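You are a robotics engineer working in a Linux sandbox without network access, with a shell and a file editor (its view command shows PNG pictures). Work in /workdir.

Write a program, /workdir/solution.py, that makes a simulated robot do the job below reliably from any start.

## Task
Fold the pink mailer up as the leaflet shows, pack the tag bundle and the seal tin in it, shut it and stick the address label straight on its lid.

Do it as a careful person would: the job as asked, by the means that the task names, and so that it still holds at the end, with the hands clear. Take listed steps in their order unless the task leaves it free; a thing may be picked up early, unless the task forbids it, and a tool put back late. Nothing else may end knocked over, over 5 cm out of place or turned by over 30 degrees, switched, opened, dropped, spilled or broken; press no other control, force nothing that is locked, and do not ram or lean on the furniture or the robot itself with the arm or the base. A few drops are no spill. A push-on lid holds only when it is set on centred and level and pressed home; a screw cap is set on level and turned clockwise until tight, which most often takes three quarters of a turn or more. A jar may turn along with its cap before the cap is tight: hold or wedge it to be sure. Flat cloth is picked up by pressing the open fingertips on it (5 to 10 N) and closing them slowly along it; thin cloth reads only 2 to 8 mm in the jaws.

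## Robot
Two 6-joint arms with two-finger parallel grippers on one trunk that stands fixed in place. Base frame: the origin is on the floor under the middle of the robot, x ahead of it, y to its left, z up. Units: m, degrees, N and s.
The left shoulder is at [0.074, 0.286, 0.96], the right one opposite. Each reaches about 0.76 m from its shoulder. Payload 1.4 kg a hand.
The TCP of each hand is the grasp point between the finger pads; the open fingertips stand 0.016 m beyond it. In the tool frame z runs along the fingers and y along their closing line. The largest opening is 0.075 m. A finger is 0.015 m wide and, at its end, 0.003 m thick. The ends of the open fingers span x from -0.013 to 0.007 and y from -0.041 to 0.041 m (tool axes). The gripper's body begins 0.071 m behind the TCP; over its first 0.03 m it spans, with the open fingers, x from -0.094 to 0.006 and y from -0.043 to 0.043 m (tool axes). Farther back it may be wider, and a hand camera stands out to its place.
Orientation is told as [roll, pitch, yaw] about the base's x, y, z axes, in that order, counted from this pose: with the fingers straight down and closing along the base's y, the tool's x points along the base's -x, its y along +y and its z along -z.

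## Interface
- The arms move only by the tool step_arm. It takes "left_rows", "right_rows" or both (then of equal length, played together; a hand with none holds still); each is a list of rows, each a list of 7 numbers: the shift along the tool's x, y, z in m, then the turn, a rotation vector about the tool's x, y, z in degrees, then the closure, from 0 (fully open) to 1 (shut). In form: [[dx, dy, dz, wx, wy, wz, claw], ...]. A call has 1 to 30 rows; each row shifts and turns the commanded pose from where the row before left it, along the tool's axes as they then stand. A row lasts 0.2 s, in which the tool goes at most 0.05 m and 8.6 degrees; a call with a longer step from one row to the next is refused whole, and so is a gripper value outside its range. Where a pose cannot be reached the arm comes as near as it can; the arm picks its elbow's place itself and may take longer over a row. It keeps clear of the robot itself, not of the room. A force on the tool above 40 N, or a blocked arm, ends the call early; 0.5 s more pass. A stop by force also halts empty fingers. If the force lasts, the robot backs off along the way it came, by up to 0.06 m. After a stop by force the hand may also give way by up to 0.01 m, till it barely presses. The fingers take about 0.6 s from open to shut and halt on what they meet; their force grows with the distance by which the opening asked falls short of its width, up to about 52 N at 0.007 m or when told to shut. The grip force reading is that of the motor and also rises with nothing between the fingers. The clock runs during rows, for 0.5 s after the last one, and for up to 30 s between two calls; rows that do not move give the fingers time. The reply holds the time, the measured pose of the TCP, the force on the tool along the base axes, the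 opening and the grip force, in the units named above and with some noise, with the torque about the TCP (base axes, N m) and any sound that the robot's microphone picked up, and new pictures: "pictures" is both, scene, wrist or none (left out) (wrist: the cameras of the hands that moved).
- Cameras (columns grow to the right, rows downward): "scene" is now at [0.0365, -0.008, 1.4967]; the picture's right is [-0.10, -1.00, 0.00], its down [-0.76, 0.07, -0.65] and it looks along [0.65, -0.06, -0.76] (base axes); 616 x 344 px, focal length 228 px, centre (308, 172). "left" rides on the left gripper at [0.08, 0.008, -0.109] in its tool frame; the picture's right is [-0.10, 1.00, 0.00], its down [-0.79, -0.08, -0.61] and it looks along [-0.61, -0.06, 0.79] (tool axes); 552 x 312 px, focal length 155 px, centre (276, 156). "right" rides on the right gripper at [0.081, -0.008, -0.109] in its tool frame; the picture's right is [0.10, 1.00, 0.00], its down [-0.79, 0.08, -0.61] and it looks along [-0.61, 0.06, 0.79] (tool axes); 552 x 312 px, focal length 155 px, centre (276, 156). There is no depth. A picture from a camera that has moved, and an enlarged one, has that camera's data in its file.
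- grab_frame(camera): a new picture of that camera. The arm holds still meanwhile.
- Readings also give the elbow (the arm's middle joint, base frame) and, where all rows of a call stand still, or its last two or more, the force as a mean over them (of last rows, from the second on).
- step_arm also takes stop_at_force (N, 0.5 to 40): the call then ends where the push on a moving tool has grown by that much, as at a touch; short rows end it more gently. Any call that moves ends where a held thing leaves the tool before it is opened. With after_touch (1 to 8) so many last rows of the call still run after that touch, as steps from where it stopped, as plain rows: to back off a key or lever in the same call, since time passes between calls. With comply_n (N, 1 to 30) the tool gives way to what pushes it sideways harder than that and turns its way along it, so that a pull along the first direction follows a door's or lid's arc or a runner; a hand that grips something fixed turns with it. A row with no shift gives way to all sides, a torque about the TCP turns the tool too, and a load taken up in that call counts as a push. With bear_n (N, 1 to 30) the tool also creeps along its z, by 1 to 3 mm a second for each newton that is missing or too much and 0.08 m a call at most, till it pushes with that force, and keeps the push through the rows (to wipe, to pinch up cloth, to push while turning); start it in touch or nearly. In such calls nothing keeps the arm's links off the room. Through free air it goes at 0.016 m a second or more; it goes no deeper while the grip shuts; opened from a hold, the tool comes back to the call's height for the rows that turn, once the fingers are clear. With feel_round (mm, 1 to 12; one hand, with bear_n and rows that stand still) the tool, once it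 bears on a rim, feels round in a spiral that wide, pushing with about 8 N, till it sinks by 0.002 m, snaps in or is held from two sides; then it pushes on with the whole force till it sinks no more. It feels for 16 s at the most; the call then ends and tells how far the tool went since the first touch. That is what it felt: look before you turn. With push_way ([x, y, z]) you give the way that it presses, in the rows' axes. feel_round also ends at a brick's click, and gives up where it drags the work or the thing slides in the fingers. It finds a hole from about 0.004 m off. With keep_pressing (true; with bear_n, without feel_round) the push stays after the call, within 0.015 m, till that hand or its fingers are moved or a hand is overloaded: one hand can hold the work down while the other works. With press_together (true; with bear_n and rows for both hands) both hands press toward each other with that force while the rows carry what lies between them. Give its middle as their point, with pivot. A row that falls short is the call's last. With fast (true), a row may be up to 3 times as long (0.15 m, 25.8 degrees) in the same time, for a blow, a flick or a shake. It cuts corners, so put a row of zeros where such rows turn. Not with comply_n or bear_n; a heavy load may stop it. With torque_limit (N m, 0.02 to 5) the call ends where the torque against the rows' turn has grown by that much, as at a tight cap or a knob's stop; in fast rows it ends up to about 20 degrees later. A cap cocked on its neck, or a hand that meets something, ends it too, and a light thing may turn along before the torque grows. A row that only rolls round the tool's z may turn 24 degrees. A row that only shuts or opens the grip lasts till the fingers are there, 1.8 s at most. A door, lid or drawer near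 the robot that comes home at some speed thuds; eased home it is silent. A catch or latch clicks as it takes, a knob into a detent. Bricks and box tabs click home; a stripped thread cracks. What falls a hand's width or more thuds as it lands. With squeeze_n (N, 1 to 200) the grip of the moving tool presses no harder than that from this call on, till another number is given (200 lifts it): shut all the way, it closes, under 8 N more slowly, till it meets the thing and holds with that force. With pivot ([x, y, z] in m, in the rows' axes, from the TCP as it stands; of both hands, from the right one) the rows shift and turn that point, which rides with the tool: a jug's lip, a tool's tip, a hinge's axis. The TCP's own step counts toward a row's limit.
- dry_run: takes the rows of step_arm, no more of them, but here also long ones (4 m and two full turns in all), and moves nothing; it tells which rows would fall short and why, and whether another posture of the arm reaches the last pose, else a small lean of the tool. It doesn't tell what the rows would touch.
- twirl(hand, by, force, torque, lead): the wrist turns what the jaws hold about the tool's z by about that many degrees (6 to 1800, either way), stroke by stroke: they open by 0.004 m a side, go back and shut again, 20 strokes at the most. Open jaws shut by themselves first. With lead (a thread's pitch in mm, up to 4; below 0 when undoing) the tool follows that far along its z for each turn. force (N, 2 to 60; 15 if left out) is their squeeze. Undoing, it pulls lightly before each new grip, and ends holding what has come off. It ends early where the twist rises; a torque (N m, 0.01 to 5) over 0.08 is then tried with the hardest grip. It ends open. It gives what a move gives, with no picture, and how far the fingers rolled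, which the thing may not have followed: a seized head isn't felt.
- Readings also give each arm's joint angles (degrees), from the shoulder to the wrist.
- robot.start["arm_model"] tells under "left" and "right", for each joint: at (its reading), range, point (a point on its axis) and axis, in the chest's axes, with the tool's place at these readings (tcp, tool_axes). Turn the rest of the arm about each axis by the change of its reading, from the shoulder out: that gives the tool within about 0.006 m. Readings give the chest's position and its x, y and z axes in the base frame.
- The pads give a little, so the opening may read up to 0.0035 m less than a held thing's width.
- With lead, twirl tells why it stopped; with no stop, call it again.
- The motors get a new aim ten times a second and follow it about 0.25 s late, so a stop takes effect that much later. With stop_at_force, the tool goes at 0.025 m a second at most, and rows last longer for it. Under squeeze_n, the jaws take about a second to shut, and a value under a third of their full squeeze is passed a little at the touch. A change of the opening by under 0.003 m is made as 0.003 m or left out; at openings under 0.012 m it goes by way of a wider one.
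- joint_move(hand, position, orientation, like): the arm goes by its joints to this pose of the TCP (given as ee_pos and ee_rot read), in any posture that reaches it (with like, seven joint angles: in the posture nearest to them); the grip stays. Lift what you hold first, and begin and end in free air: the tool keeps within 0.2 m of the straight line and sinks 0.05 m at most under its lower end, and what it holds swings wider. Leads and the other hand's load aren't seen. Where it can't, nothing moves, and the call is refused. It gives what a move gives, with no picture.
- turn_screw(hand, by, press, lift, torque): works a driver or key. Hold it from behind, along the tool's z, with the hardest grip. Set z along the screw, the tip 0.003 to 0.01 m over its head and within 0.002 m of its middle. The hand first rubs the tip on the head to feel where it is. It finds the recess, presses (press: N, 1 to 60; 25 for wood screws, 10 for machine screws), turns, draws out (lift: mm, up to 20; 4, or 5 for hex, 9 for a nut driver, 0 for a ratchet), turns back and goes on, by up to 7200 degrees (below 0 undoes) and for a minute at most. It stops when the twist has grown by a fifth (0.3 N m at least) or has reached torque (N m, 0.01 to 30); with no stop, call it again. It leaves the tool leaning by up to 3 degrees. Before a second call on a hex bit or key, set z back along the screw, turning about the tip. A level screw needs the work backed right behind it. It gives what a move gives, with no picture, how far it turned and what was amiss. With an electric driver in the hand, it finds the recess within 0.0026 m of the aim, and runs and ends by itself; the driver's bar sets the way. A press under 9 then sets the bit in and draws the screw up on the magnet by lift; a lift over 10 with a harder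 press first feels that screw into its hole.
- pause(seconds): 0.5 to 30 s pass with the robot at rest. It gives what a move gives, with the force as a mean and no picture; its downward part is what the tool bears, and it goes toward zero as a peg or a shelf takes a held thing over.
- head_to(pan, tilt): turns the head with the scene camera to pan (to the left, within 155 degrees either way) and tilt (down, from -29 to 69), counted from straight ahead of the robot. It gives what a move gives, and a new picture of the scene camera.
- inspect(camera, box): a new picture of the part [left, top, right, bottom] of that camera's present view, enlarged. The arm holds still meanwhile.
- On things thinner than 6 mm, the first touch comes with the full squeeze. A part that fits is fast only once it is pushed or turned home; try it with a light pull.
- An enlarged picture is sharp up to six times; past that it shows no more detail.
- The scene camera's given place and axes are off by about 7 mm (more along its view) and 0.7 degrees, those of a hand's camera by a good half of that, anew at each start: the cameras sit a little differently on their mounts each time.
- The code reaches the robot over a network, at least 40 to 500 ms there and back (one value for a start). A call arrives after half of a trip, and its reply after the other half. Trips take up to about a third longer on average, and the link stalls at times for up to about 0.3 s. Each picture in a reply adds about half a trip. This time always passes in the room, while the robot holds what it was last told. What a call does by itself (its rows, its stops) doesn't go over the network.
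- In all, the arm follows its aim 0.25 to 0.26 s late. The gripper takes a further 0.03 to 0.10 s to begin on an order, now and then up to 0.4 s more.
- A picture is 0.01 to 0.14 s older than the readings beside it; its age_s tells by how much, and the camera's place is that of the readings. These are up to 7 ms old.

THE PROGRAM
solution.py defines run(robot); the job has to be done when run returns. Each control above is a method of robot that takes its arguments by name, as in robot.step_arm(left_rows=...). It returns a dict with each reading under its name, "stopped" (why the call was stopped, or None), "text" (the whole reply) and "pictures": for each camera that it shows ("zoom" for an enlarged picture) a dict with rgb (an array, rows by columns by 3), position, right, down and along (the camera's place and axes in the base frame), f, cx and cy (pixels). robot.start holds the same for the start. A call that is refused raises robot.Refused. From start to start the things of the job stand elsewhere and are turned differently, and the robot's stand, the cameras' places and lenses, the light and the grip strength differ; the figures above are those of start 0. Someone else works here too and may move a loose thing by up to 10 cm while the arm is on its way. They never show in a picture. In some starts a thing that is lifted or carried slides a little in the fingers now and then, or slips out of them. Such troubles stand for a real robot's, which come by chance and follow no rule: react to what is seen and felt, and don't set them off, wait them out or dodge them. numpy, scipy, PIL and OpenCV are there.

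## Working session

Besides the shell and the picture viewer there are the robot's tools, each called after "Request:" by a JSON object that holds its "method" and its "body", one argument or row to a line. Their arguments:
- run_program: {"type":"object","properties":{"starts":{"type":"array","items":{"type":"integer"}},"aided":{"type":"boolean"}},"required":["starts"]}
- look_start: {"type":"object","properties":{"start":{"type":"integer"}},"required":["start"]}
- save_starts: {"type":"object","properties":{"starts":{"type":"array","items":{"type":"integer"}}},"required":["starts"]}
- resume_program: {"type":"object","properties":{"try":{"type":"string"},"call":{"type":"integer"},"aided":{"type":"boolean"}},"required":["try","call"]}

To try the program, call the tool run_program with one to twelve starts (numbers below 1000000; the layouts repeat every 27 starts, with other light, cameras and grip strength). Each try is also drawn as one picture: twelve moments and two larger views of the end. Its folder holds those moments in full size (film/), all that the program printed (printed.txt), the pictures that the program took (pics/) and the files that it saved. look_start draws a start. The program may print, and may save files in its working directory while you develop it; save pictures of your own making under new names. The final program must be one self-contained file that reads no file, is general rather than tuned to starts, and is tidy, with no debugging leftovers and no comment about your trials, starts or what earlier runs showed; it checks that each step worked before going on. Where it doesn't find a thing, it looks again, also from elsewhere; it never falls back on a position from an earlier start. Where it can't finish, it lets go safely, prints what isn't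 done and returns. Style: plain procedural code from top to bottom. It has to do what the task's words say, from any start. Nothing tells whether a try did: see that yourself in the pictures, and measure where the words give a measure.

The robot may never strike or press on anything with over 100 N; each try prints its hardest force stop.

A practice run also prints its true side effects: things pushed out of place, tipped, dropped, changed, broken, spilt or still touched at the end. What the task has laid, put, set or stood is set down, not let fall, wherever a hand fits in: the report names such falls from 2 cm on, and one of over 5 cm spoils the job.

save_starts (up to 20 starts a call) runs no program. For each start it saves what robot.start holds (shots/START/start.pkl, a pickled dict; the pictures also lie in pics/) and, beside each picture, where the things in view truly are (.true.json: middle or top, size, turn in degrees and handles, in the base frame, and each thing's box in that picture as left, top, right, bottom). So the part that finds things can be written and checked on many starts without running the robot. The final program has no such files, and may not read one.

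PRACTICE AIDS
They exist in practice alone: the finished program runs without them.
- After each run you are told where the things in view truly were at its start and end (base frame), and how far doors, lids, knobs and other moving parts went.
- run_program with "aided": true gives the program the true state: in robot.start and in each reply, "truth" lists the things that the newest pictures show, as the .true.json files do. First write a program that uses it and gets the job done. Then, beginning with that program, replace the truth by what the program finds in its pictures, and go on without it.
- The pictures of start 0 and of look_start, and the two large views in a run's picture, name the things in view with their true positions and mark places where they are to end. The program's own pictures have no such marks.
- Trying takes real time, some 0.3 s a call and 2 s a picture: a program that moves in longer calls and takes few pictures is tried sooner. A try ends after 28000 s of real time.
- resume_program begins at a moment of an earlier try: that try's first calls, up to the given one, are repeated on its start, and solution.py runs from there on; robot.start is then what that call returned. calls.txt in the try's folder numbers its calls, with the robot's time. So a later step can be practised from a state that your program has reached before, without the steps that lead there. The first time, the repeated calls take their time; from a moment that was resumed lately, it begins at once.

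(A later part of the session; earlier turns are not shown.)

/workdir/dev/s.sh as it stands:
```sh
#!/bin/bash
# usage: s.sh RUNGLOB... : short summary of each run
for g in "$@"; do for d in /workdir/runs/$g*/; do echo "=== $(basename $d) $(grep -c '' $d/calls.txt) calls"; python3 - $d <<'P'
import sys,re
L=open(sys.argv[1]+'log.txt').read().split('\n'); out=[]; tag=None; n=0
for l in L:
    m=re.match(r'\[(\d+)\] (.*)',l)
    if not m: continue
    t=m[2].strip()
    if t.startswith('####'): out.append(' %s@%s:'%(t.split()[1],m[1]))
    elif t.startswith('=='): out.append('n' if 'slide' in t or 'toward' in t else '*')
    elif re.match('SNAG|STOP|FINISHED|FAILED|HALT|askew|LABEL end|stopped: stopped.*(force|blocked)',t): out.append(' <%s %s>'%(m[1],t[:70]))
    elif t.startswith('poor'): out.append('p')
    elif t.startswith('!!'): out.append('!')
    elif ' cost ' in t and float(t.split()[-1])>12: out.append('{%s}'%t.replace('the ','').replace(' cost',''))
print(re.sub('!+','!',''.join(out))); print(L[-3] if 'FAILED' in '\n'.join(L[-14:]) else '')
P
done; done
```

```bash
cd /workdir; cat src/a_base.py src/b_arm.py
```

```text
"""Fold the pink mailer, pack it, shut it and label it.

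The mailer is modelled as hinged panels. After every step the model is fitted
to a picture of the head camera, and the step is repeated if it did not work.

Lengths are in m and angles in degrees. Places on the mailer are in mm, in the
axes of the flat blank: x to its right, y from the front wall to the lid.
A stance is (fingertip, tool axes, closure) and may add the force to push with.
"""
import re
import cv2
import numpy as np
from scipy.ndimage import distance_transform_edt,map_coordinates
from scipy.optimize import least_squares
from scipy.spatial.distance import cdist
from scipy.spatial.transform import Rotation
X,Y,Z=np.eye(3)
DESK=0.750
# All that is known of the robot, the mailer and the room.
S={}
#= Geometry
def turn(axis,degrees):
    angle=np.radians(degrees); x,y,z=axis; cross=np.array([[0,-z,y],[z,0,-x],[-y,x,0.]])
    return np.eye(3)+np.sin(angle)*cross+(1-np.cos(angle))*cross@cross
def rotation(vector): return Rotation.from_rotvec(np.radians(vector)).as_matrix()
def rotation_vector(R): return Rotation.from_matrix(R).as_rotvec(degrees=True)
def heading(R): return np.degrees(np.arctan2(R[1,0],R[0,0]))
def wrapped(angle,period=360): return (angle+period/2)%period-period/2
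def unit(vector): return np.asarray(vector,float)/np.linalg.norm(vector)
def ramp(value,low,high): return np.clip((value-low)/(high-low),0,1)
def between(a,b,share):
    """The pose that lies this share of the way from pose a to pose b."""
    return a[0]+share*(b[0]-a[0]),a[1]@rotation(share*rotation_vector(a[1].T@b[1]))
def sample(image,uv): return map_coordinates(image,[uv[...,1],uv[...,0]],order=1,cval=0.)
def thick(points,radius=0.):
    """Points as balls: rows of x, y, z and radius."""
    return np.concatenate([points,np.broadcast_to(radius,points.shape[:-1])[...,None]],-1)
#= The arms
HANDS=('left','right')
OTHER={'left':'right','right':'left'}
SIDE={'left':1,'right':-1}
DOWN=np.diag([-1.,1,-1])
AHEAD=np.array([[0.,0,1],[0,1,0],[-1,0,0]])
TIP=np.array([0,0,0.016])
WRIST_TO_TCP=np.array([0.0441,0,0.1663])
LOW=np.array([-140,-85,-86,-87,-87,-117.])
HIGH=np.array([140,115,83,87,87,117.])
# How far friction keeps each joint behind its aim, and its stiffness in N m a degree.
FRICTION=np.array([0.22,0.6,0.42,0.28,0.42,0.42])
STIFFNESS=np.radians([80,80,80,10,10,10.])
# An arm's flaws: six joint offsets, three sags, the first joint's play, the camera's mount.
USUAL_FLAWS=np.r_[np.zeros(6),0.15,0.4,0,-0.2,np.zeros(6)]
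FLAW_SPREAD=np.r_[0.8,1.5,1.5,2,2,2.5,0.15,0.3,0.4,0.06,[0.003]*3,[0.35]*3]
def shoulder(hand): return np.array([0.06,0.3*SIDE[hand],0.96])
def links(hand,q):
    """Elbow, wrist, the wrist's last joint and the tool axes at these joint angles."""
    upper,fore,pitch=np.radians(np.cumsum(q[1:4])); swing=turn(Z,q[0])
    elbow=np.array([0.02+0.264*np.sin(upper),0,0.264*np.cos(upper)])
    wrist=elbow+[0.245*np.cos(fore)+0.06*np.sin(fore),0,0.06*np.cos(fore)-0.245*np.sin(fore)]
    centre=wrist+[0.074*np.cos(pitch),0,-0.074*np.sin(pitch)]
    R=swing@turn(Y,np.degrees(pitch))@turn(Z,q[4])@turn(X,q[5])@AHEAD
    return *(shoulder(hand)+swing@point for point in (elbow,wrist,centre)),R
def tip_pose(hand,q):
    *_,centre,R=links(hand,q)
    return centre+R@(WRIST_TO_TCP+TIP),R
def solve(hand,tip,R):
    """Joint angles for one or many poses, and how far the elbow is stretched (1 is straight)."""
    d=tip-R@(WRIST_TO_TCP+TIP)-shoulder(hand); swing=np.arctan2(d[...,1],d[...,0]); c,s=np.cos(swing)[...,None],np.sin(swing)[...,None]
    out,across=c*R[...,0,:]+s*R[...,1,:],c*R[...,1,:]-s*R[...,0,:]
    pitch=(np.arctan2(-R[...,2,2],out[...,2])+1.6)%(2*np.pi)-1.6; yaw=np.arcsin(np.clip(across[...,2],-1,1)); roll=np.arctan2(across[...,0],across[...,1])
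    far=np.hypot(d[...,0],d[...,1])-0.02-0.074*np.cos(pitch); high=d[...,2]+0.074*np.sin(pitch); fore=np.hypot(0.245,0.06)
    stretch=(far**2+high**2-0.264**2-fore**2)/(2*0.264*fore); bend=np.arccos(np.clip(stretch,-1,1))
    upper=np.arctan2(far,high)-np.arctan2(fore*np.sin(bend),0.264+fore*np.cos(bend)); elbow=bend-np.arctan2(0.245,0.06)
    return np.degrees(np.stack([swing,upper,elbow,pitch-upper-elbow,yaw,roll],-1)),stretch
def joints(hand,tip,R): return solve(hand,tip,R)[0]
def reachable(hand,tip,R):
    """Degrees left to the nearest limit of the arm; negative where it cannot reach."""
    q,stretch=solve(hand,tip,R)
    return np.minimum(np.minimum(q-LOW,HIGH-q).min(-1),(0.96-stretch)*100)
def jacobian(hand,q):
    """The fingertip's shift for each radian of each joint."""
    return np.array([tip_pose(hand,q+step)[0]-tip_pose(hand,q)[0] for step in 0.01*np.eye(6)]).T/np.radians(0.01)
def true_joints(hand,q,flaws,sense):
    """Where the joints truly are when they read q, after moving in this sense."""
    elbow,wrist,centre,R=links(hand,q); swing=turn(Z,q[0]); body=centre+0.065*R[:,2]
    at_wrist=9.81*(0.8*centre+0.7*body-1.5*wrist)@swing[:,0]; at_elbow=at_wrist+9.81*2*(wrist-elbow)@swing[:,0]
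    at_yaw=-6.9*(body-centre)@np.cross(Z,swing@turn(Y,q[1:4].sum())@Z)
    return q+flaws[:6]+[flaws[9]*sense[0],0,*flaws[6:9]*[at_elbow,at_wrist,at_yaw],0]
def reading(hand):
    R=Rotation.from_euler('xyz',S['reply'][hand+'_ee_rot'],degrees=True).as_matrix()@DOWN
    return S['reply'][hand+'_ee_pos']+R@TIP,R
def where(hand):
    arm=S[hand]
    return tip_pose(hand,true_joints(hand,joints(hand,*reading(hand)),arm['flaws'],arm['sense']))
def wanted(hand,tip,R):
    """The joint readings at which the fingertip truly has this pose."""
    arm=S[hand]; q=target=joints(hand,tip,R)
    for _ in range(2): q=q+target-true_joints(hand,q,arm['flaws'],arm['sense'])
    return q
def take_stock(hand):
    """Plan on from where the hand is."""
    S[hand].update(told=reading(hand),q=joints(hand,*reading(hand)),goal=where(hand),push=np.zeros(3))
def begin(robot):
    S.update(robot=robot,reply=robot.start,heard='',seen=True,locked=set(),packed=set(),goods={},tried=[],refused=[],room=NOTHING)
    for hand in HANDS:
        S[hand]=dict(claw=0.,sense=np.zeros(6),bias=np.zeros(6),flaws=USUAL_FLAWS,grip=None,load=None,leans=0); take_stock(hand)
def aim(hand,q,claw):
    """The command that brings the soft joints to q, against friction and the wanted push."""
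    arm=S[hand]
    if arm['push'].any():
        J=jacobian(hand,q); give=arm['push']@J/STIFFNESS; q=q+give*min(1,0.085/np.linalg.norm(J@np.radians(give)))
    arm.update(sense=np.clip(arm['sense']+(q-arm['q'])/0.25,-1,1),q=q,claw=claw)
    return *tip_pose(hand,np.clip(q+arm['bias']+FRICTION*arm['sense'],LOW-0.8,HIGH+0.8)),claw
def row(a,b,claw):
    shift=(b[0]-b[1]@TIP-a[0]+a[1]@TIP)@a[1]
    return [*map(float,shift),*map(float,rotation_vector(a[1].T@b[1])),float(claw)]
def row_count(a,b):
    whole=row(a,b,0)
    return 1+int(max(np.linalg.norm(whole[:3])/0.046,np.linalg.norm(whole[3:6])/8.5))
def play(aims,hold=0,**options):
    """Send the hands' aims in calls of up to 30 rows, and rest on the last for hold rows."""
    total=max(map(len,aims.values()))+hold; done=0; spare=8; slower=1
    while done<total:
        rows={hand:[] for hand in aims}; owners=[]
        for k in range(done,total):
            goals={hand:line[min(k,len(line)-1)] for hand,line in aims.items()}; count=slower*max(row_count(S[hand]['told'],goal) for hand,goal in goals.items()); slower=1
            if owners and len(owners)+count>30: break
            for hand,goal in goals.items():
                poses=[between(S[hand]['told'],goal,share) for share in np.linspace(0,1,count+1)]
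                rows[hand]+=[row(a,b,goal[2]) for a,b in zip(poses,poses[1:])]; S[hand]['told']=goal[:2]
            owners+=[k]*count
        try: reply=S['reply']=S['robot'].step_arm(**{hand+'_rows':rows[hand] for hand in rows},**options); done=owners[-1]+1
        except S['robot'].Refused as refusal: reply=dict(text='',stopped=str(refusal))
        S['heard']+=' '.join(re.findall('heard: .*',reply['text']))
        short=re.search(r'row (\d+): [^;]*; short by ([\d.]+) m and ([\d.]+) deg',reply['text']); slipped=re.search(r'row (\d+).*left the tool',str(reply['stopped']))
        if slipped or (short and not reply['stopped'] and float(short[2])<0.012 and float(short[3])<8 and spare):
            # Card that slides off a finger, or a near miss, ends the call and resets both hands' aims.
            log_if(short,'SHORT',short and short[0])
            for hand in HANDS: aims.setdefault(hand,[(*S[hand]['told'],S[hand]['claw'])]); S[hand]['told']=reading(hand)
            done=owners[min(int((slipped or short)[1]),len(owners))-1]+(not slipped); spare-=not slipped; slower=3
        elif reply['stopped'] or 'out of reach' in reply['text']:
            log('STOP',[line for line in reply['text'].split('\n') if 'reach' in line])
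            for hand in HANDS: take_stock(hand)
            raise RuntimeError('the arms were stopped: %s'%(reply['stopped'] or 'out of reach'))
def move(ways,step=0.025,swing=6,hold=0,by_joints=False,**options):
    """Take each hand through a stance or a list of them; None keeps a part as it is."""
    ways={hand:way if isinstance(way,list) else [way] for hand,way in ways.items()}; aims={hand:[] for hand in ways}
    for k in range(max(map(len,ways.values()))):
        legs={}
        for hand,way in ways.items():
            arm=S[hand]; stance=way[min(k,len(way)-1)]; tip,R,claw=(old if new is None else new for old,new in zip((*arm['goal'],arm['claw']),stance))
            legs[hand]=(arm['goal'],(tip,R),claw,stance[3] if len(stance)>3 else np.zeros(3))
            log_if(reachable(hand,tip,R)<0 or headroom(hand,tip,R,claw)<0.002,'!! reach',hand,tip,reachable(hand,tip,R),headroom(hand,tip,R,claw))
        count=int(np.ceil(max(max(np.linalg.norm(b[0]-a[0])/step,np.linalg.norm(rotation_vector(a[1].T@b[1]))/swing,1) for a,b,*_ in legs.values())))
        for hand,(a,b,claw,push) in legs.items():
            arm=S[hand]; first,last,old_push=arm['q'],wanted(hand,*b),arm['push']; parts=max(count,int(np.abs(last-first).max()/swing)*by_joints)
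            for share in np.arange(1,parts+1)/parts:
                arm['push']=old_push+share*(push-old_push)
                aims[hand].append(aim(hand,first+share*(last-first) if by_joints else wanted(hand,*between(a,b,share)),claw))
            arm['goal']=b
    play(aims,hold,**options)
def settle(hand,tries=1):
    """In free air, take out what the joints still fall short."""
    arm=S[hand]
    for _ in range(tries):
        if np.linalg.norm(where(hand)[0]-arm['goal'][0])<0.001: break
        q=wanted(hand,*arm['goal']); error=q-joints(hand,*reading(hand)); clear=np.abs(error)>0.12
        arm['bias']=np.clip(arm['bias']+np.where(clear&(error*arm['sense']<0),0.6,1)*error,-3,3); arm['q']=q-2*error*clear
        play({hand:[aim(hand,q,arm['claw'])]})
def lag(hand): return S[hand]['goal'][0]-where(hand)[0]
def opening(hand): return S['reply'][hand+'_finger_gap']
def closure(width): return float(np.clip(1-width/0.075,0,1))
def wait(seconds): S['reply']=S['robot'].pause(seconds=seconds)
```

```bash
cd /workdir; cat src/h_acts.py src/e_plan.py
```

```text
#= Looking, and trying until it is done
def look(*moved,others=(),tilt=0.01):
    """Fit the mailer to a new picture. The creases named may have any angle."""
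    guess=S['box']; others=[*others,*S.pop('maybe',())]; cam=snapshot(*middle_of(guess,S['head'])); box,quality=estimate([guess,*others],cam,moved,tilt)
    log_if(quality['share']<0.65,'poor look %.2f'%quality['share'],true_text(box))
    if quality['share']<0.65 and all(map(is_parked,HANDS)):
        lost=quality['share']<(0.5 if S['locked'] else 0.62); near=find_mailer(guess,snapshot(),90 if S['seen'] else 180) if lost else box
        others+=[level(box)]+([] if S['locked'] else [tipped(level(guess),angle,back=angle) for angle in (15,30,45,60)]); cam=snapshot(*middle_of(near,S['head']))
        box,quality=max([(box,quality),estimate([near,*others],cam,[*moved,*('back','lid','front')*lost],3)],key=lambda option:likeness(option[0],cam))
    S['box']=box if tilt>1 or tilt_of(box)>8 else level(box); S['seen']=quality['share']>0.5
    log_look(cam,[guess,*others],moved,tilt,quality)
def check_mailer():
    """Look past the arms, whether the mailer still lies where it did."""
    before=S['box']; look()
    if S['seen'] and not lies_near(before,0.015,7): raise RuntimeError('the mailer has moved')
    S['box']=before
def put_back(hand):
    """Set what the hand carries down where it was taken."""
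    stance=S[hand]['load']; S[hand]['load']=None; tip,R=S[hand]['goal']
    go(hand,(np.maximum(tip,(stance[0]+0.08)*Z-[1,1,0]),R,1)); travel(hand,lifted_by(stance,0.08,1),0.05); go(hand,lifted_by(stance,0.001,1),step=0.01,hold=1); go(hand,stance,hold=3)
def succeeds(what,action,*arguments):
    try: action(*arguments); return True
    except Exception as snag: print('While trying to %s: %s.'%(what,snag)); log('SNAG',what,':',snag); log_trace(snag); return False
def open_up(hand):
    arm=S[hand]; go(hand,(None,None,None))
    if arm['load']: put_back(hand)
    if arm['grip'] or opening(hand)>0.003: go(hand,(None,None,0.3 if arm['grip'] else closure(opening(hand)+0.018)),hold=3,squeeze_n=200)
def withdraw(hand,outward):
    """Draw the hand back and up, with this share of a step out to its own side, and park it."""
    tip,R=S[hand]['goal']; ends=[tip+0.06*unit(lift*Z+(outward+more)*SIDE[hand]*Y-R[:,2]) for more in (0,0.3) for lift in (0,0.7,2)]
    poses=[tip_pose(hand,np.clip(joints(hand,end,R),LOW+3,HIGH-3)) for end in ends]; S[hand]['grip']=None
    go(hand,(*cheapest([(trouble(hand,*pose,1,around(hand),0.04)+k/5,pose) for k,pose in enumerate(poses)])[1],None),squeeze_n=200); park(hand)
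def let_go():
    """Take both hands off whatever they touch, and park them."""
    for outward in (0,0.7,2,4):
        for hand in sorted(HANDS,key=lambda hand:S[hand]['grip'] is not None):
            if not is_parked(hand): succeeds('let go',open_up,hand); succeeds('draw back',withdraw,hand,outward)
def attempt(what,action,*arguments,moved=()):
    """Act, step back and look."""
    log('==',what)
    if not (succeeds(what,action,*arguments) and succeeds('step back',park)): let_go()
    look(*moved)
def insist(what,done,action,*arguments,moved=(),tries=4):
    for _ in range(tries):
        if done(): return
        attempt(what,action,*arguments,moved=moved)
    if not done(): raise RuntimeError('could not '+what)
def bent(name,least): return lambda:S['seen'] and S['box'][name]>least
def set_flap(name,least,wish,action,moved):
    """Fold a flap in to the least angle, and try twice more for the wished one."""
    insist('fold the '+name,bent(name,least),at_home,action,name,moved=moved)
    for _ in range(2):
        if S['box'][name]<wish: attempt('fold the %s farther'%name,at_home,action,name,moved=moved)
#= Holding the mailer
def fingertips(claw):
    half=CORNERS/[1,2,1]; apart=Y*(0.0015+0.0375*(1-claw))
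    return np.r_[half+apart,half-apart]
def best_stance(hand,tips,axes,claw,things,extra=0):
    fine=reachable(hand,tips,axes)>2; tips,axes,extra=tips[fine],axes[fine],np.broadcast_to(extra,fine.shape)[fine]
    if not fine.any(): return np.inf,None
    cost=trouble(hand,tips,axes,claw,thinned(things),0.022)+shortfall(reachable(hand,tips-0.04*axes[:,:,2],axes),6)+extra+1+axes[:,2,2]; k=cost.argmin()
    return cost[k],(tips[k],axes[k],claw)
def plan_press(hand,points,things,tilts=(0,18,32,45)):
    """The shut fingertips set on one of these points."""
    axes=leanings(tilts,8); lowest=(CORNERS@axes[:,2].T).min(0)[:,None]*Z
    return cheapest([best_stance(hand,point-lowest,axes,1,things,rank/5) for rank,point in enumerate(points)])
def plan_hold(hand,spots,things):
    """The fingertips set on the flat card; wide apart if there is room, so that it cannot turn."""
    box=S['box']; axes=np.array([turn(Z,a)@turn(Y,lean)@DOWN for a in range(0,360,15) for lean in range(-45,46,15)])
    lowest=(fingertips(0.1)@axes[:,2].T).min(0)[:,None]*Z; span=np.abs(axes[:,:,1]@box['R'])*35; points=[spot(box,'base',x,y,0.75) for x,y in spots]
    cost,shut=plan_press(hand,points,things)
    return cheapest([(cost+18,shut)]+[best_stance(hand,point-lowest,axes,0.1,things,abs(x)/40+shortfall(inside_edge(point)-span[:,1]/1000,0.03)+99*((abs(y)+span[:,1]>44)|(abs(x)+span[:,0]>195))) for point,(x,y) in zip(points,spots)])
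def hover(hand,stance,height=0.008):
    above=(stance[0]+height*Z,*stance[1:3]); travel(hand,drawn_back(above,0.035)); go(hand,above); settle(hand,2)
def touch_down(hand,stance,force,step=0.008):
    """Lower the hand until it bears on something; how far above the stance that is."""
    go(hand,[(*stance[:3],-part*force*Z) for part in (0,0.25,0.5,0.75,1)],step=step,hold=1); rise=-lag(hand)[2]
    for _ in range(3):
        if lag(hand)[2]<0.004: break
        go(hand,(*lifted_by(stance,rise),-force*Z),step=0.004,hold=1); rise-=lag(hand)[2]
    log('touch',hand,round(rise*1000))
    return rise
def hold(hand,stance,force=11,height=0.008):
    hover(hand,stance,height); go(hand,[(*stance,-Z*part) for part in (0,1,1.5,*np.linspace(2.2,force,7))],step=0.004)
    log_lag(hand,'hold')
def plan_prop(hand,xs,angle,things):
    """Open jaws with one fingertip on the base and the other against the back wall, best nearer the far ear."""
    box=dict(S['box'],back=angle); normal=frames(box)['back'][0][:,2]; line=STANCES[:,:,1]@box['R']; line*=np.sign(line[:,2:]); options=[]
    fine=(line[:,2]>0.34)&(line[:,2]<0.6)&(line[:,1]>0.6); axes,line=STANCES[fine],line[fine]@box['R'].T; backward=box['R'][:,1]
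    for rank,x in enumerate(xs):
        tips=spot(box,'base',x,0,0.75)-(fingertips(0)@axes[:,2].T).min(0)[:,None]*Z
        tips+=((spot(box,'back',0,56,0.75)-tips)@normal-(normal@axes@fingertips(0).T).min(1))[:,None]*backward/(backward@normal)
        beyond=np.abs((tips+0.039*line-box['p'])@box['R'][:,0])>0.072
        room=np.minimum(gap(hand,tips,axes,0,card(box,branch('lid'))),gap(hand,tips-line*0.0375*0.45,axes,0.45,card(S['box'],branch('back')))+0.004)
        options.append(best_stance(hand,tips,axes,0,things,rank/5+99*beyond+shortfall(room,0.012)+3*ramp(SIDE[hand]*line@box['R'][:,0],0.35,-0.2)))
    return cheapest(options)
def narrowed(stance,claw):
    """A stance of open jaws, closed so that the lower finger stays where it is."""
    tip,R=stance[:2]
    return tip-R[:,1]*np.sign(R[2,1])*0.0375*claw,R,claw
def gripping(box,grip,claw=1):
    """The stance of a grip, which is a panel's name and the jaws' place and axes on that panel."""
    R,p=frames(box)[grip[0]]
    return p+R@grip[1],R@grip[2],claw
def grip_at(box,name,stance):
    R,p=frames(box)[name]
    return name,(stance[0]-p)@R,R.T@stance[1]
def wall_grip(x,lean,roll): return 'front',np.array([x/1000,-0.088,0]),turn(X,90)@turn(Y,lean)@turn(Z,roll)@DOWN
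def entry_of(box,grip,**angles):
    """Open jaws before and astride a panel, set as if its crease had this angle."""
    stance=gripping(box,grip)[0],gripping(dict(box,**angles),grip)[1],0.45
    return [drawn_back(stance,0.05),stance]
def wall_entry(grip): return entry_of(S['box'],grip,front=max(S['box']['front'],70))
def plan_grip(hand,xs,states,things,leans=(15,25,35,45)):
    """A grip on the front wall that can follow the mailer through these states."""
    near=np.r_[raised(card(S['box'],all_but('front'))),S['room']]; things=thinned(things); options=[]
    for rank,x in enumerate(xs):
        for lean,roll in [(lean,roll) for lean in leans for roll in (0,180)]:
            grip=wall_grip(x,-SIDE[hand]*lean,roll); cost=3*worst(hand,wall_entry(grip),near,0.018)+worst(hand,[gripping(state,grip) for state in states],things,0.022)
            options.append((cost+rank/5+abs(lean)/60,grip))
    return cheapest(options)
def plan_side_grip(hand,states,things):
    """A grip on this hand's locked side wall that can follow the mailer through these states."""
    near=np.r_[raised(card(S['box'],all_but(*side_parts(hand)))),S['room']]; things=thinned(things); options=[]
    for y,lean,roll in [(y,lean,roll) for y in (0,-15) for lean in (10,20,30,40) for roll in (90,-90)]:
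        grip='base',np.array([-83.4*SIDE[hand],y,32])/1000,turn(X,lean)@turn(Z,roll)@DOWN
        options.append((3*worst(hand,wall_entry(grip),near,0.018)+worst(hand,[gripping(state,grip) for state in states],things,0.022)+lean/60-y/30,grip))
    return cheapest(options)
def check_grip(hand):
    if opening(hand)<0.0004: raise RuntimeError('the %s jaws are empty'%hand)
def take(hand,grip,entry):
    travel(hand,entry[0]); go(hand,entry[1]); settle(hand)
    S[hand]['grip']=grip; go(hand,(None,None,1),hold=2); log('grip',hand,grip[0],grip[1],'opening',opening(hand))
    check_grip(hand)
def grip_wall(hand,grip): take(hand,grip,wall_entry(grip))
def carry(hand,states,force=0,hold=1):
    """Take the gripped mailer through these states, and then bear down with force."""
    way=[gripping(state,S[hand]['grip']) for state in states]; forces=np.unique(np.linspace(min(force,-S[hand]['push'][2]),force,4))
    go(hand,[(*stance,-forces[0]*Z) for stance in way]+[(*way[-1],-more*Z) for more in forces[1:]],step=0.012,swing=4,hold=hold); S['box']=dict(states[-1]); check_grip(hand)
def release(hand):
    go(hand,(None,None,1)); go(hand,(None,None,0.3),hold=2); S[hand]['grip']=None; back_off(hand,0.055)
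#= Bending a crease with a fingertip
def springs_back_to(angle): return max(0,0.6*(angle-12))
def crease_moment(name,rest,angle):
    """About the moment in N m that bends a crease from rest to this angle."""
    return np.ptp(PANELS[name]['outline']@PANELS[name]['axis'])*np.clip((angle-rest)/(12+max(rest,0)/1.5),0,1)
def standoff(point,axes,normal,balls):
    """How far from a panel the fingertip is when it touches, and how much sooner the wedge does."""
    faces=WEDGE[:,:3]@np.swapaxes(axes,-1,-2); rate=(faces@normal+1e-9)[...,None]; crossing=(WEDGE[:,3:]-faces@(balls[:,:3]-point).T)/rate
    leave=np.where(rate>0,crossing,np.inf).min(-2); hit=leave>np.where(rate<0,crossing,-np.inf).max(-2); own=(normal@axes@CORNERS.T).max(-1)
    return own+CARD/2,np.maximum(0,np.where(hit,leave,0).max(-1)-own)
def off_panel(tip,normal): return np.maximum(tip-0.012*normal,[-1,-1,DESK+0.008])
def smoothest(hand,stations):
    """One stance from each station, so that the sum of costs and joint travel is least."""
    angles=[joints(hand,tips,axes)*[1,1,1,1,1,0.7] for tips,axes,*_ in stations]; total=stations[0][2]; links_back=[]
    for before,after,station in zip(angles,angles[1:],stations[1:]):
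        step=total+cdist(after,before,'sqeuclidean')/30**2; links_back.append(step.argmin(1)); total=step.min(1)+station[2]
    picks=[total.argmin()]
    for link in links_back[::-1]: picks.insert(0,link[picks[0]])
    return total.min(),picks
def plan_push(hand,crease,spots,states,moments,leave_at,side=1,things=NOTHING):
    """A fingertip's way that pushes one of the spots, which may wander in y, through these states."""
    still=[n for n in NAMES if np.allclose(card(states[0],[n]),card(states[-1],[n]))]; moving=[card(state,all_but(*still)) for state in states]
    things=thinned(np.r_[raised(card(states[0],still)),S['room'],things]); options=[]
    for rank,(name,x,ys) in enumerate(spots):
        stations=[]
        for k,(state,own) in enumerate(zip(states,moving)):
            y=ys(state) if callable(ys) else ys; lever=np.linalg.norm(np.cross([x/1000,y/1000,0]-PANELS[crease]['hinge'],PANELS[crease]['axis']))
            point,normal=spot(state,name,x,y),side*frames(state)[name][0][:,2]; axes=STANCES[reachable(hand,point,STANCES)>1]
            if not len(axes): break
            near,sooner=standoff(point,axes,normal,own); tips=point-normal*(near+sooner)[:,None]
            cost=trouble(hand,tips,axes,1,things)+shortfall(gap(hand,tips,axes,1,own,False),0.02)+(sooner/0.007)**2+shortfall(tips[:,2]-DESK,0.006)+1-axes[:,:,2]@unit([0.3,-0.4*SIDE[hand],-1])
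            if k in (0,leave_at): off=off_panel(tips,normal); cost+=trouble(hand,off-0.045*axes[:,:,2],axes,1,np.r_[things,own],0.012)+shortfall(headroom(hand,off,axes,1),0.015)
            stations.append((tips,axes,cost,normal,lever))
        else:
            cost,picks=smoothest(hand,stations); options.append((cost/len(states)+rank/8,[(s[0][i],s[1][i],*s[3:]) for s,i in zip(stations,picks)]))
    cost,line=cheapest(options)
    if line is None: raise RuntimeError('the %s hand cannot reach the %s'%(hand,spots[0][0]))
    way=[(tip,R,1,normal*moment/lever) for (tip,R,normal,lever),moment in zip(line,moments)]
    def away(tip,R,normal,_): return [drawn_back((off_panel(tip,normal),R,1),far) for far in (0,0.045)]
    easing=[(*way[k][:3],way[k][3]*max(0,k-leave_at-1)/(len(way)-leave_at)/2) for k in range(len(way)-2,leave_at-1,-1)]
    return cost,dict(enter=away(*line[0])[::-1],way=way,leave=easing+away(*line[leave_at]),swept=raised(np.concatenate(moving)))
def bending(box,name,angle):
    """The mailer while one crease is pushed to an angle; the lid gives way when it passes the push on."""
    give=np.interp(angle,[60,100,150],[15,4,-8]) if 'wing' in name else 6*(name=='back')
    return dict(box,lid=box['lid']+give*ramp(angle-box[name],0,20),**{name:angle}) if give else dict(box,**{name:angle})
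def plan_fold(hand,box,name,spots,top,things=NOTHING):
    angles=np.linspace(box[name],top,max(3,int((top-box[name])/18)+2)); leave_at=max(0,np.sum(angles<springs_back_to(top)-5)-1)
    return plan_push(hand,name,spots,[bending(box,name,a) for a in angles],[crease_moment(name,box[name],a) for a in angles],leave_at,1,things)
def plan_pair(hand,box,name,spots,top,holder):
    """Plan a fold together with the other hand's hold or grip; either may have first choice of the room."""
    def folding(held): return plan_fold(hand,box,name,spots,top,sweep(OTHER[hand],[gripping(box,held) if isinstance(held[0],str) else held]))
    def holding(plan,arm): return holder(np.r_[sweep(hand,plan['way']+plan['leave']) if arm else NOTHING,plan['swept'],S['room']])
    alone=plan_fold(hand,box,name,spots,top)[1]; cost,held=holding(alone,True); more,plan=folding(held); options=[(cost+more,(held,plan))]; log('pair %.1f+%.1f'%(cost,more))
    if cost+more>6: more,plan=folding(holding(alone,False)[1]); cost,held=holding(plan,True); options.append((cost+more,(held,plan))); log('or %.1f+%.1f'%(cost,more))
    return affordable(cheapest(options),'fold the '+name,65)
def enter(hand,plan):
    travel(hand,plan['enter'][0]); go(hand,plan['enter'][1],step=0.012); settle(hand)
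def lean_in(hand,most=4):
    """Push harder, by at most so many newtons, while the fingertip stays behind its aim."""
    push=S[hand]['push']
    if not push.any(): return
    give=np.radians(np.sum((unit(push)@jacobian(hand,S[hand]['q']))**2/STIFFNESS)); more=0
    for _ in range(3):
        behind=lag(hand)@unit(push)
        if behind<0.002 or more>=most: break
        more=min(most,more+behind/give); go(hand,(None,None,None,push+more*unit(push)),hold=1)
def bend(hand,plan,most=4):
    go(hand,plan['way'],step=0.012,hold=1); lean_in(hand,most); wait(5); log_lag(hand,'bend'); log_peek(); go(hand,plan['leave'],step=0.015)
def follow(hand,way,most,sliding=False):
    """Go through the stances two at a time, pushing toward where the fingertip should be."""
    more=np.zeros(3)
    for k in range(0,len(way),2):
        go(hand,[(*stance[:3],stance[3]+more) for stance in way[k:k+2]],step=0.01); J=jacobian(hand,S[hand]['q']); behind=lag(hand)*[1,1,not sliding]
        more=more+0.7*np.linalg.solve(np.radians(J/STIFFNESS@J.T)+0.002*np.eye(3),behind); more*=min(1,most/np.linalg.norm(more))
#= Keeping clear
# The hand in tool axes from the fingertip: a wedge of fingers, a block, and balls behind it.
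FINGER=np.array([(x,3+0.3*d,-d) for d in (0,15,35,60,85) for x in (6,0.5-0.49*d,-5-0.98*d)])/1000
BODY=np.array([(x,y,-d) for x in (6,-27,-60,-94) for y in (-43,0,43) for d in (87,117)])/1000
BALLS=np.array([(-44,0,-130),(-44,0,-160),(85,0,-133),(50,0,-150),(15,0,-155),(-44,0,-182)])/1000
RADII=np.array([33,36,25,16,18]+[40]*8)/1000
WEDGE=np.array([(1,0,0,6),(-1,0,0.98,5),(0,1,0.3,3),(0,-1,0.3,3),(0,0,1,0),(0,0,-1,87)])/[1,1,1,1000]
CORNERS=np.array([(x,y,0) for x in (-5,6) for y in (-3,3)])/1000
NOTHING=np.zeros((0,4))
def carried(points,tip,R): return tip[...,None,:]+points@np.swapaxes(R,-1,-2)
def arm_balls(hand,tip,R):
    q=np.radians(joints(hand,tip,R)); upper,_,pitch=np.moveaxis(np.cumsum(q[...,1:4],-1),-1,0)[...,None]
    out=np.stack([np.cos(q[...,0]),np.sin(q[...,0]),0*q[...,0]],-1); near=carried(BALLS,tip,R); centre=near[...,-1,:]
    elbow=shoulder(hand)+out*(0.02+0.264*np.sin(upper))+Z*0.264*np.cos(upper); wrist=centre-0.074*(out*np.cos(pitch)-Z*np.sin(pitch))
    motor=centre+0.045*(out*np.sin(pitch)+Z*np.cos(pitch))
    return thick(np.concatenate([near,motor[...,None,:],np.linspace(wrist,elbow,6,axis=-2)],-2),RADII)
def shape(hand,tip,R,claw):
    finger=FINGER+[0,0.0375*(1-claw),0]
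    return np.concatenate([thick(carried(np.r_[finger,finger*[1,-1,1],BODY],tip,R)),arm_balls(hand,tip,R)],-2)
def gap(hand,tip,R,claw,things,fingers=True):
    """The distance from the hand and forearm, in one or many poses, to the nearest thing."""
    x,y,z=np.moveaxis((things[:,:3]-tip[...,None,:])@R*1000,-1,0); y=np.abs(y); beside=y-37.5*(1-claw)
    near=np.max([x-6,-94-x,y-43,z+87,-117-z],0)
    if fingers: near=np.minimum(near,np.max([x-6,(0.98*z-5-x)/1.4,-beside,(beside-3+0.3*z)/1.04,z,-z-87],0))
    balls=arm_balls(hand,tip,R); apart=cdist(balls[...,:3].reshape(-1,3),things[:,:3]).reshape(*balls.shape[:-1],-1)
    return (np.minimum(near/1000,(apart-RADII[:,None]).min(-2))-things[:,3]).min(-1,initial=1)
def headroom(hand,tip,R,claw):
    """The distance to the robot's own mounting plate, and of all but the fingertips to the desk."""
    balls=shape(hand,tip,R,claw); x,_,z,radius=np.moveaxis(balls,-1,0); at_tip=np.linalg.norm(balls[...,:3]-tip[...,None,:],axis=-1)<0.065
    ahead,above=x-0.164,np.abs(z-0.825)-0.05; plate=np.hypot(np.maximum(ahead,0),np.maximum(above,0))+np.minimum(np.maximum(ahead,above),0)-radius
    return np.minimum((z-radius+at_tip).min(-1)-DESK+0.012*(tip[...,2]<DESK),plate.min(-1))
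def thinned(things): return things[np.unique(np.round(things/0.012),axis=0,return_index=True)[1]]
def sweep(hand,stances):
    """The room that an arm takes up in these stances; the robot keeps widest of the wrist."""
    balls=np.concatenate([shape(hand,*s[:3]) for s in stances]); balls[:,3]+=np.where(balls[:,3]==RADII[-1],0.024,0.01)
    return balls
def around(hand):
    """The other hand and the things on the desk."""
    other=OTHER[hand]
    return np.r_[sweep(other,[(*S[other]['goal'],S[other]['claw'])]),S['room']]
def shortfall(value,wish): return np.maximum(0,1-value/wish)**2*10
def trouble(hand,tip,R,claw,things,wish=0.02):
    """What a stance costs: nothing if it is well within reach and clear of all."""
    return shortfall(reachable(hand,tip,R),12)+3*shortfall(headroom(hand,tip,R,claw),0.02)+shortfall(gap(hand,tip,R,claw,things),wish)
def worst(hand,stances,things,wish=0.02):
    tips,axes,claws=map(np.array,zip(*[s[:3] for s in stances]))
    return max(trouble(hand,tips[claws==c],axes[claws==c],c,things,wish).max() for c in set(claws))
def cheapest(options): return min(options,key=lambda option:option[0],default=(np.inf,None))
def affordable(option,what,limit=25):
    """The plan of a (cost, plan) pair. Where nothing roomier turns up, a tighter one will do next time."""
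    log(what,'cost %.1f'%option[0])
    if option[0]>limit+12*min(S['refused'].count(what),2): S['refused'].append(what); raise RuntimeError('found no room to '+what)
    return option[1]
def leanings(tilts,rolls):
    """Tool axes that lean from straight down by these angles, to all sides and rolled all round."""
    sides=[(tilt,side) for tilt in tilts for side in np.linspace(0,360,max(1,round(tilt*0.45)),endpoint=False)]
    return np.array([rotation(tilt*turn(Z,side)[:,0])@turn(Z,roll)@DOWN for tilt,side in sides for roll in np.arange(rolls)*360/rolls])
STANCES=leanings((0,13,26,39,52,65,75),18)
def route(hand,tip,R,claw,margin):
    """Stances that lead by the joints to this one, keeping the margin except where an end lies closer."""
    things=np.r_[card(S['box']),around(hand)]; first,last=joints(hand,*S[hand]['goal']),joints(hand,tip,R); chance=np.random.default_rng(0)
    def room(q):
        pose=tip_pose(hand,q)
        return min(gap(hand,*pose,claw,things),headroom(hand,*pose,claw),pose[0][2]-DESK)
    def apart(a,b): return np.abs((b-a)*[1,1,1,0.5,0.4,0.25]).max()
    ends=[(q,room(q)) for q in (first,last)]
    def clear(q,k): return room(q)>min(margin,*(near+0.002*(1-k/400)*apart(q,end) for end,near in ends))-0.004-k*2e-5
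    def free(way,k):
        steps=np.concatenate([np.linspace(a,b,int(apart(a,b)/2.5)+3)[1:-1] for a,b in zip(way,way[1:])])
        return all(clear(q,k) for q in chance.permutation(steps))
    if free([first,last],0): return [(tip,R,claw)]
    for k in range(450):
        scatter=0.6+k/250; shares=([0.5],[0.05,0.95],[0.2],[0.8],[0.2,0.8])[k%5]
        stops=[np.clip(first+share*(last-first)+scatter*chance.normal([0,-8,-8,10,0,0],[12,10,12,15,12,10]),LOW+3,HIGH-3) for share in shares]
        if all(clear(q,k) and reachable(hand,*tip_pose(hand,q))>2 for q in stops) and free([first,*stops,last],k):
            log_if(k>100,'route',k)
            return [(*tip_pose(hand,q),claw) for q in stops]+[(tip,R,claw)]
    raise RuntimeError('found no free way for the %s hand'%hand)
def go(hand,way,**options): move({hand:way},**options)
def travel(hand,stance,margin=0.025): go(hand,route(hand,*stance[:3],margin),by_joints=True)
def drawn_back(stance,distance): return stance[0]-distance*stance[1][:,2],*stance[1:3]
def lifted_by(stance,height,claw=None): return stance[0]+height*Z,stance[1],claw or stance[2]
def back_off(hand,distance=0.045):
    stance=(*S[hand]['goal'],None); go(hand,[stance,drawn_back(stance,distance)])
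def parked(hand): return np.array([0.27,0.48*SIDE[hand],1.0]),turn(Z,25*SIDE[hand])@turn(Y,-10)@DOWN,1
def is_parked(hand): return np.linalg.norm(S[hand]['goal'][0]-parked(hand)[0])<0.001
def park(*hands):
    """Take the hands out of the way; open jaws stay open, so that they catch nothing."""
    for hand in hands or HANDS:
        if not is_parked(hand): travel(hand,(*parked(hand)[:2],S[hand]['claw']))
```

```bash
cd /workdir; dev/s.sh 104 | sed -E 's/ [a-z]+@[0-9]+:\*?( |$)/ /g; s/\{hold mailer (1|2)[0-9.]+\}//g; s/\^+//g' | cut -c1-900
```

```text
=== 104_start120 492 calls
 back@75:*nnn front@164:* bright@201:* lean@237:* fleft@274:* sleft@293:* tag@385:**{pack tag bundle 13.5}* <438 STOP ["right hand out of reach, approached as far as the arm can: row > <438 SNAG pack the tag bundle : the arms were stopped: out of reach>* <459 STOP ["right hand out of reach, approached as far as the arm can: row > <459 SNAG pack the tag bundle : the arms were stopped: out of reach>* <480 STOP ["right hand out of reach, approached as far as the arm can: row > <480 SNAG pack the tag bundle : the arms were stopped: out of reach> <491 FAILED         >
RuntimeError: could not pack the tag bundle
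=== 104_start121 635 calls
 back@76:*nnnn front@168:* bright@202:* lean@239:* fleft@277:* sleft@296:* tag@391:*{pack tag bundle 14.8}p sea@424:*pp wleft@455:*p lid@490:***p curl@537:*p press@616:p <633 askew 3.0676136872372695> <634 LABEL end [13.  2. 57.] yaw 2.0 tilt 2 [0.806, 0.81]> <634 FINISHED real=2598>

=== 104_start122 645 calls
 back@75:*nnnn front@171:* bright@206:* lean@242:* fleft@278:* sleft@297:* tag@380:*{pack tag bundle 22.8} wleft@466:* lid@500:***ppp curl@549:*p <575 stopped: stopped in row 2 (left hand): the arm was blocked (arm near t> <575 STOP []> <575 SNAG tuck the lid in : the arms were stopped: stopped in row 2 (left h>*p* <618 stopped: stopped in row 2 (left hand): the arm was blocked (arm near t> <618 STOP []> <618 SNAG tuck the lid in : the arms were stopped: stopped in row 2 (left h>* <635 stopped: stopped in row 3 (left hand): the arm was blocked (arm near t> <635 STOP []> <635 SNAG tuck the lid in : the arms were stopped: stopped in row 3 (left h>p <644 FAILED             >
RuntimeError: could not tuck the lid in
=== 104_start123 673 calls
 back@76:*n front@137:* bright@174:* lean@211:* fleft@248:* sleft@267:* sright@313:*{close right side 12.2} tag@355:**p{pack tag bundle 14.4}pp sea@400:*pp wleft@439:*p*p wright@475:*p*p lid@511:**p*ppp curl@559:*pp label@599:*nppp press@654:p <671 askew 0.031203570030356786> <672 LABEL end [18.  3. 57.] yaw 0.0 tilt 2 [0.806, 0.81]> <672 FINISHED real=2820>

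=== 104_start124 667 calls
 back@76:*nnn half@144:*! over@176:* bleft@209:* fright@248:* fleft@265:** sleft@293:* tag@377:*{pack tag bundle 17.1}p sea@414:*pp wleft@450:*p wright@470:*p lid@488:**p*ppp curl@540:*pp label@580:*p <620 stopped: stopped in row 3 (left hand): the arm was blocked (hand on so> <620 STOP []> <620 SNAG stick the label on : the arms were stopped: stopped in row 3 (lef> <626 STOP ['right hand out of reach, approached as far as the arm can: row > <626 SNAG draw back : the arms were stopped: out of reach> <632 STOP ['right hand out of reach, approached as far as the arm can: row > <632 SNAG draw back : the arms were stopped: out of reach> <640 STOP ['right hand out of reach, approached as far as the arm can: row > <640 SNAG draw back : the arms were stopped: out of reach> <642 STOP ['left hand out of reach, approached as far as the arm can: row 1> <642 SNAG draw back : the arms were stopped: o

=== 104_start125 648 calls
 back@75:*nnnnn{tilt blank 28.5}!p! front@179:* bright@213:** lean@257:* fleft@294:* sleft@313:* sright@366:* tag@408:*{pack tag bundle 14.8} wleft@471:* lid@505:**p*ppp curl@553:*pp press@630: <646 askew 1.919974605218215> <647 LABEL end [19. -4. 57.] yaw 1.0 tilt 2 [0.806, 0.81]> <647 FINISHED real=2407>

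=== 104_start126 271 calls
 back@75:*nnnnnp half@165:*! <178 STOP ["right hand out of reach, approached as far as the arm can: row > <178 SNAG raise the back wall : the arms were stopped: out of reach>! <184 STOP ["right hand out of reach, approached as far as the arm can: row > <184 SNAG draw back : the arms were stopped: out of reach>! <190 STOP ["right hand out of reach, approached as far as the arm can: row > <190 SNAG draw back : the arms were stopped: out of reach>! <196 STOP ["right hand out of reach, approached as far as the arm can: row > <196 SNAG draw back : the arms were stopped: out of reach>! <202 STOP ["right hand out of reach, approached as far as the arm can: row > <202 SNAG draw back : the arms were stopped: out of reach> <213 SNAG raise the front wall : the mailer did not stay tipped>p*p** over@254:**p{fold back 80.4} <266 SNAG stand the back wall up : found no room to fold the back>*{fold back 
RuntimeError: could not stand the back wall up
=== 104_start127 726 calls
 ready@0:nn back@169:*n front@231:* over@249:*{fold back 21.5} bleft@286:* fright@326:* sleft@362:*p tag@449:**{pack tag bundle 12.4}p sea@492:*pp wleft@526:*p wright@544:*p*p lid@580:***p curl@626:*p label@666:*pp <724 askew 0.8812338270700764> <725 LABEL end [20.  5. 57.] yaw -2.0 tilt 2 [0.806, 0.81]> <725 FINISHED real=2795>

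=== 104_start128 653 calls
 back@76:*nn{tilt blank 14.6} front@152:* bright@187:* lean@223:* fleft@260:* sleft@279:* tag@375:**{pack tag bundle 15.3} wleft@458:*p lid@493:***ppp curl@540:*p label@577:*npp press@634:p <651 askew 1.0221966254475774> <652 LABEL end [19.  1. 57.] yaw 1.0 tilt 2 [0.806, 0.81]> <652 FINISHED real=2515>

=== 104_start129 523 calls
 back@76:*npp front@136:* over@153:*{fold back 14.5} bleft@190:* fright@230:* fleft@248:** <269 stopped: stopped in row 3 (right hand): the force on the tool passed i> <269 STOP []> <269 SNAG fold the left front ear : the arms were stopped: stopped in row 3> sleft@278:*p sright@329:* tag@378:**p! <403 stopped: stopped in row 4 (left hand): the force on the tool passed it> <403 STOP []> <403 SNAG pack the tag bundle : the arms were stopped: stopped in row 4 (le>!p*! <426 stopped: stopped in row 2 (left hand): the force on the tool passed it> <426 STOP []> <426 SNAG pack the tag bundle : the arms were stopped: stopped in row 2 (le>!p* <473 stopped: stopped in row 5 (right hand): the force on the tool passed i> <473 STOP []> <473 SNAG pack the tag bundle : the arms were stopped: stopped in row 5 (ri>p**p{pack tag bundle 138.0} <515 SNAG pack the tag bundle : found no room to pack the tag bu
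RuntimeError: could not pack the tag bundle
=== 104_start130 300 calls
 ready@0:nnn back@180:*n half@223:*! <235 STOP ["right hand out of reach, approached as far as the arm can: row > <235 SNAG raise the back wall : the arms were stopped: out of reach>! <242 STOP ["right hand out of reach, approached as far as the arm can: row > <242 SNAG draw back : the arms were stopped: out of reach>! <249 STOP ["right hand out of reach, approached as far as the arm can: row > <249 SNAG draw back : the arms were stopped: out of reach>! <256 STOP ["right hand out of reach, approached as far as the arm can: row > <256 SNAG draw back : the arms were stopped: out of reach>! <263 STOP ["right hand out of reach, approached as far as the arm can: row > <263 SNAG draw back : the arms were stopped: out of reach> <274 SNAG raise the front wall : the mailer did not stay tipped>p*{tip mailer 36.4} <277 SNAG raise the front wall : found no room to tip the mailer>*{tip mailer 36.2} <
RuntimeError: could not raise the front wall
=== 104_start131 261 calls
 back@76:*nnnp half@144:*! <145 STOP ["right hand out of reach, approached as far as the arm can: row > <145 SNAG raise the back wall : the arms were stopped: out of reach>! <153 STOP ["right hand out of reach, approached as far as the arm can: row > <153 SNAG draw back : the arms were stopped: out of reach>! <161 STOP ["right hand out of reach, approached as far as the arm can: row > <161 SNAG draw back : the arms were stopped: out of reach>! <169 STOP ["right hand out of reach, approached as far as the arm can: row > <169 SNAG draw back : the arms were stopped: out of reach>! <176 STOP ["right hand out of reach, approached as far as the arm can: row > <176 SNAG draw back : the arms were stopped: out of reach>*! <178 STOP ["right hand out of reach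, approached as far as the arm can: row > <178 SNAG raise the back wall : the arms were stopped: out of reach>! <186 STOP ["right hand out of 
RuntimeError: could not raise the back wall
```

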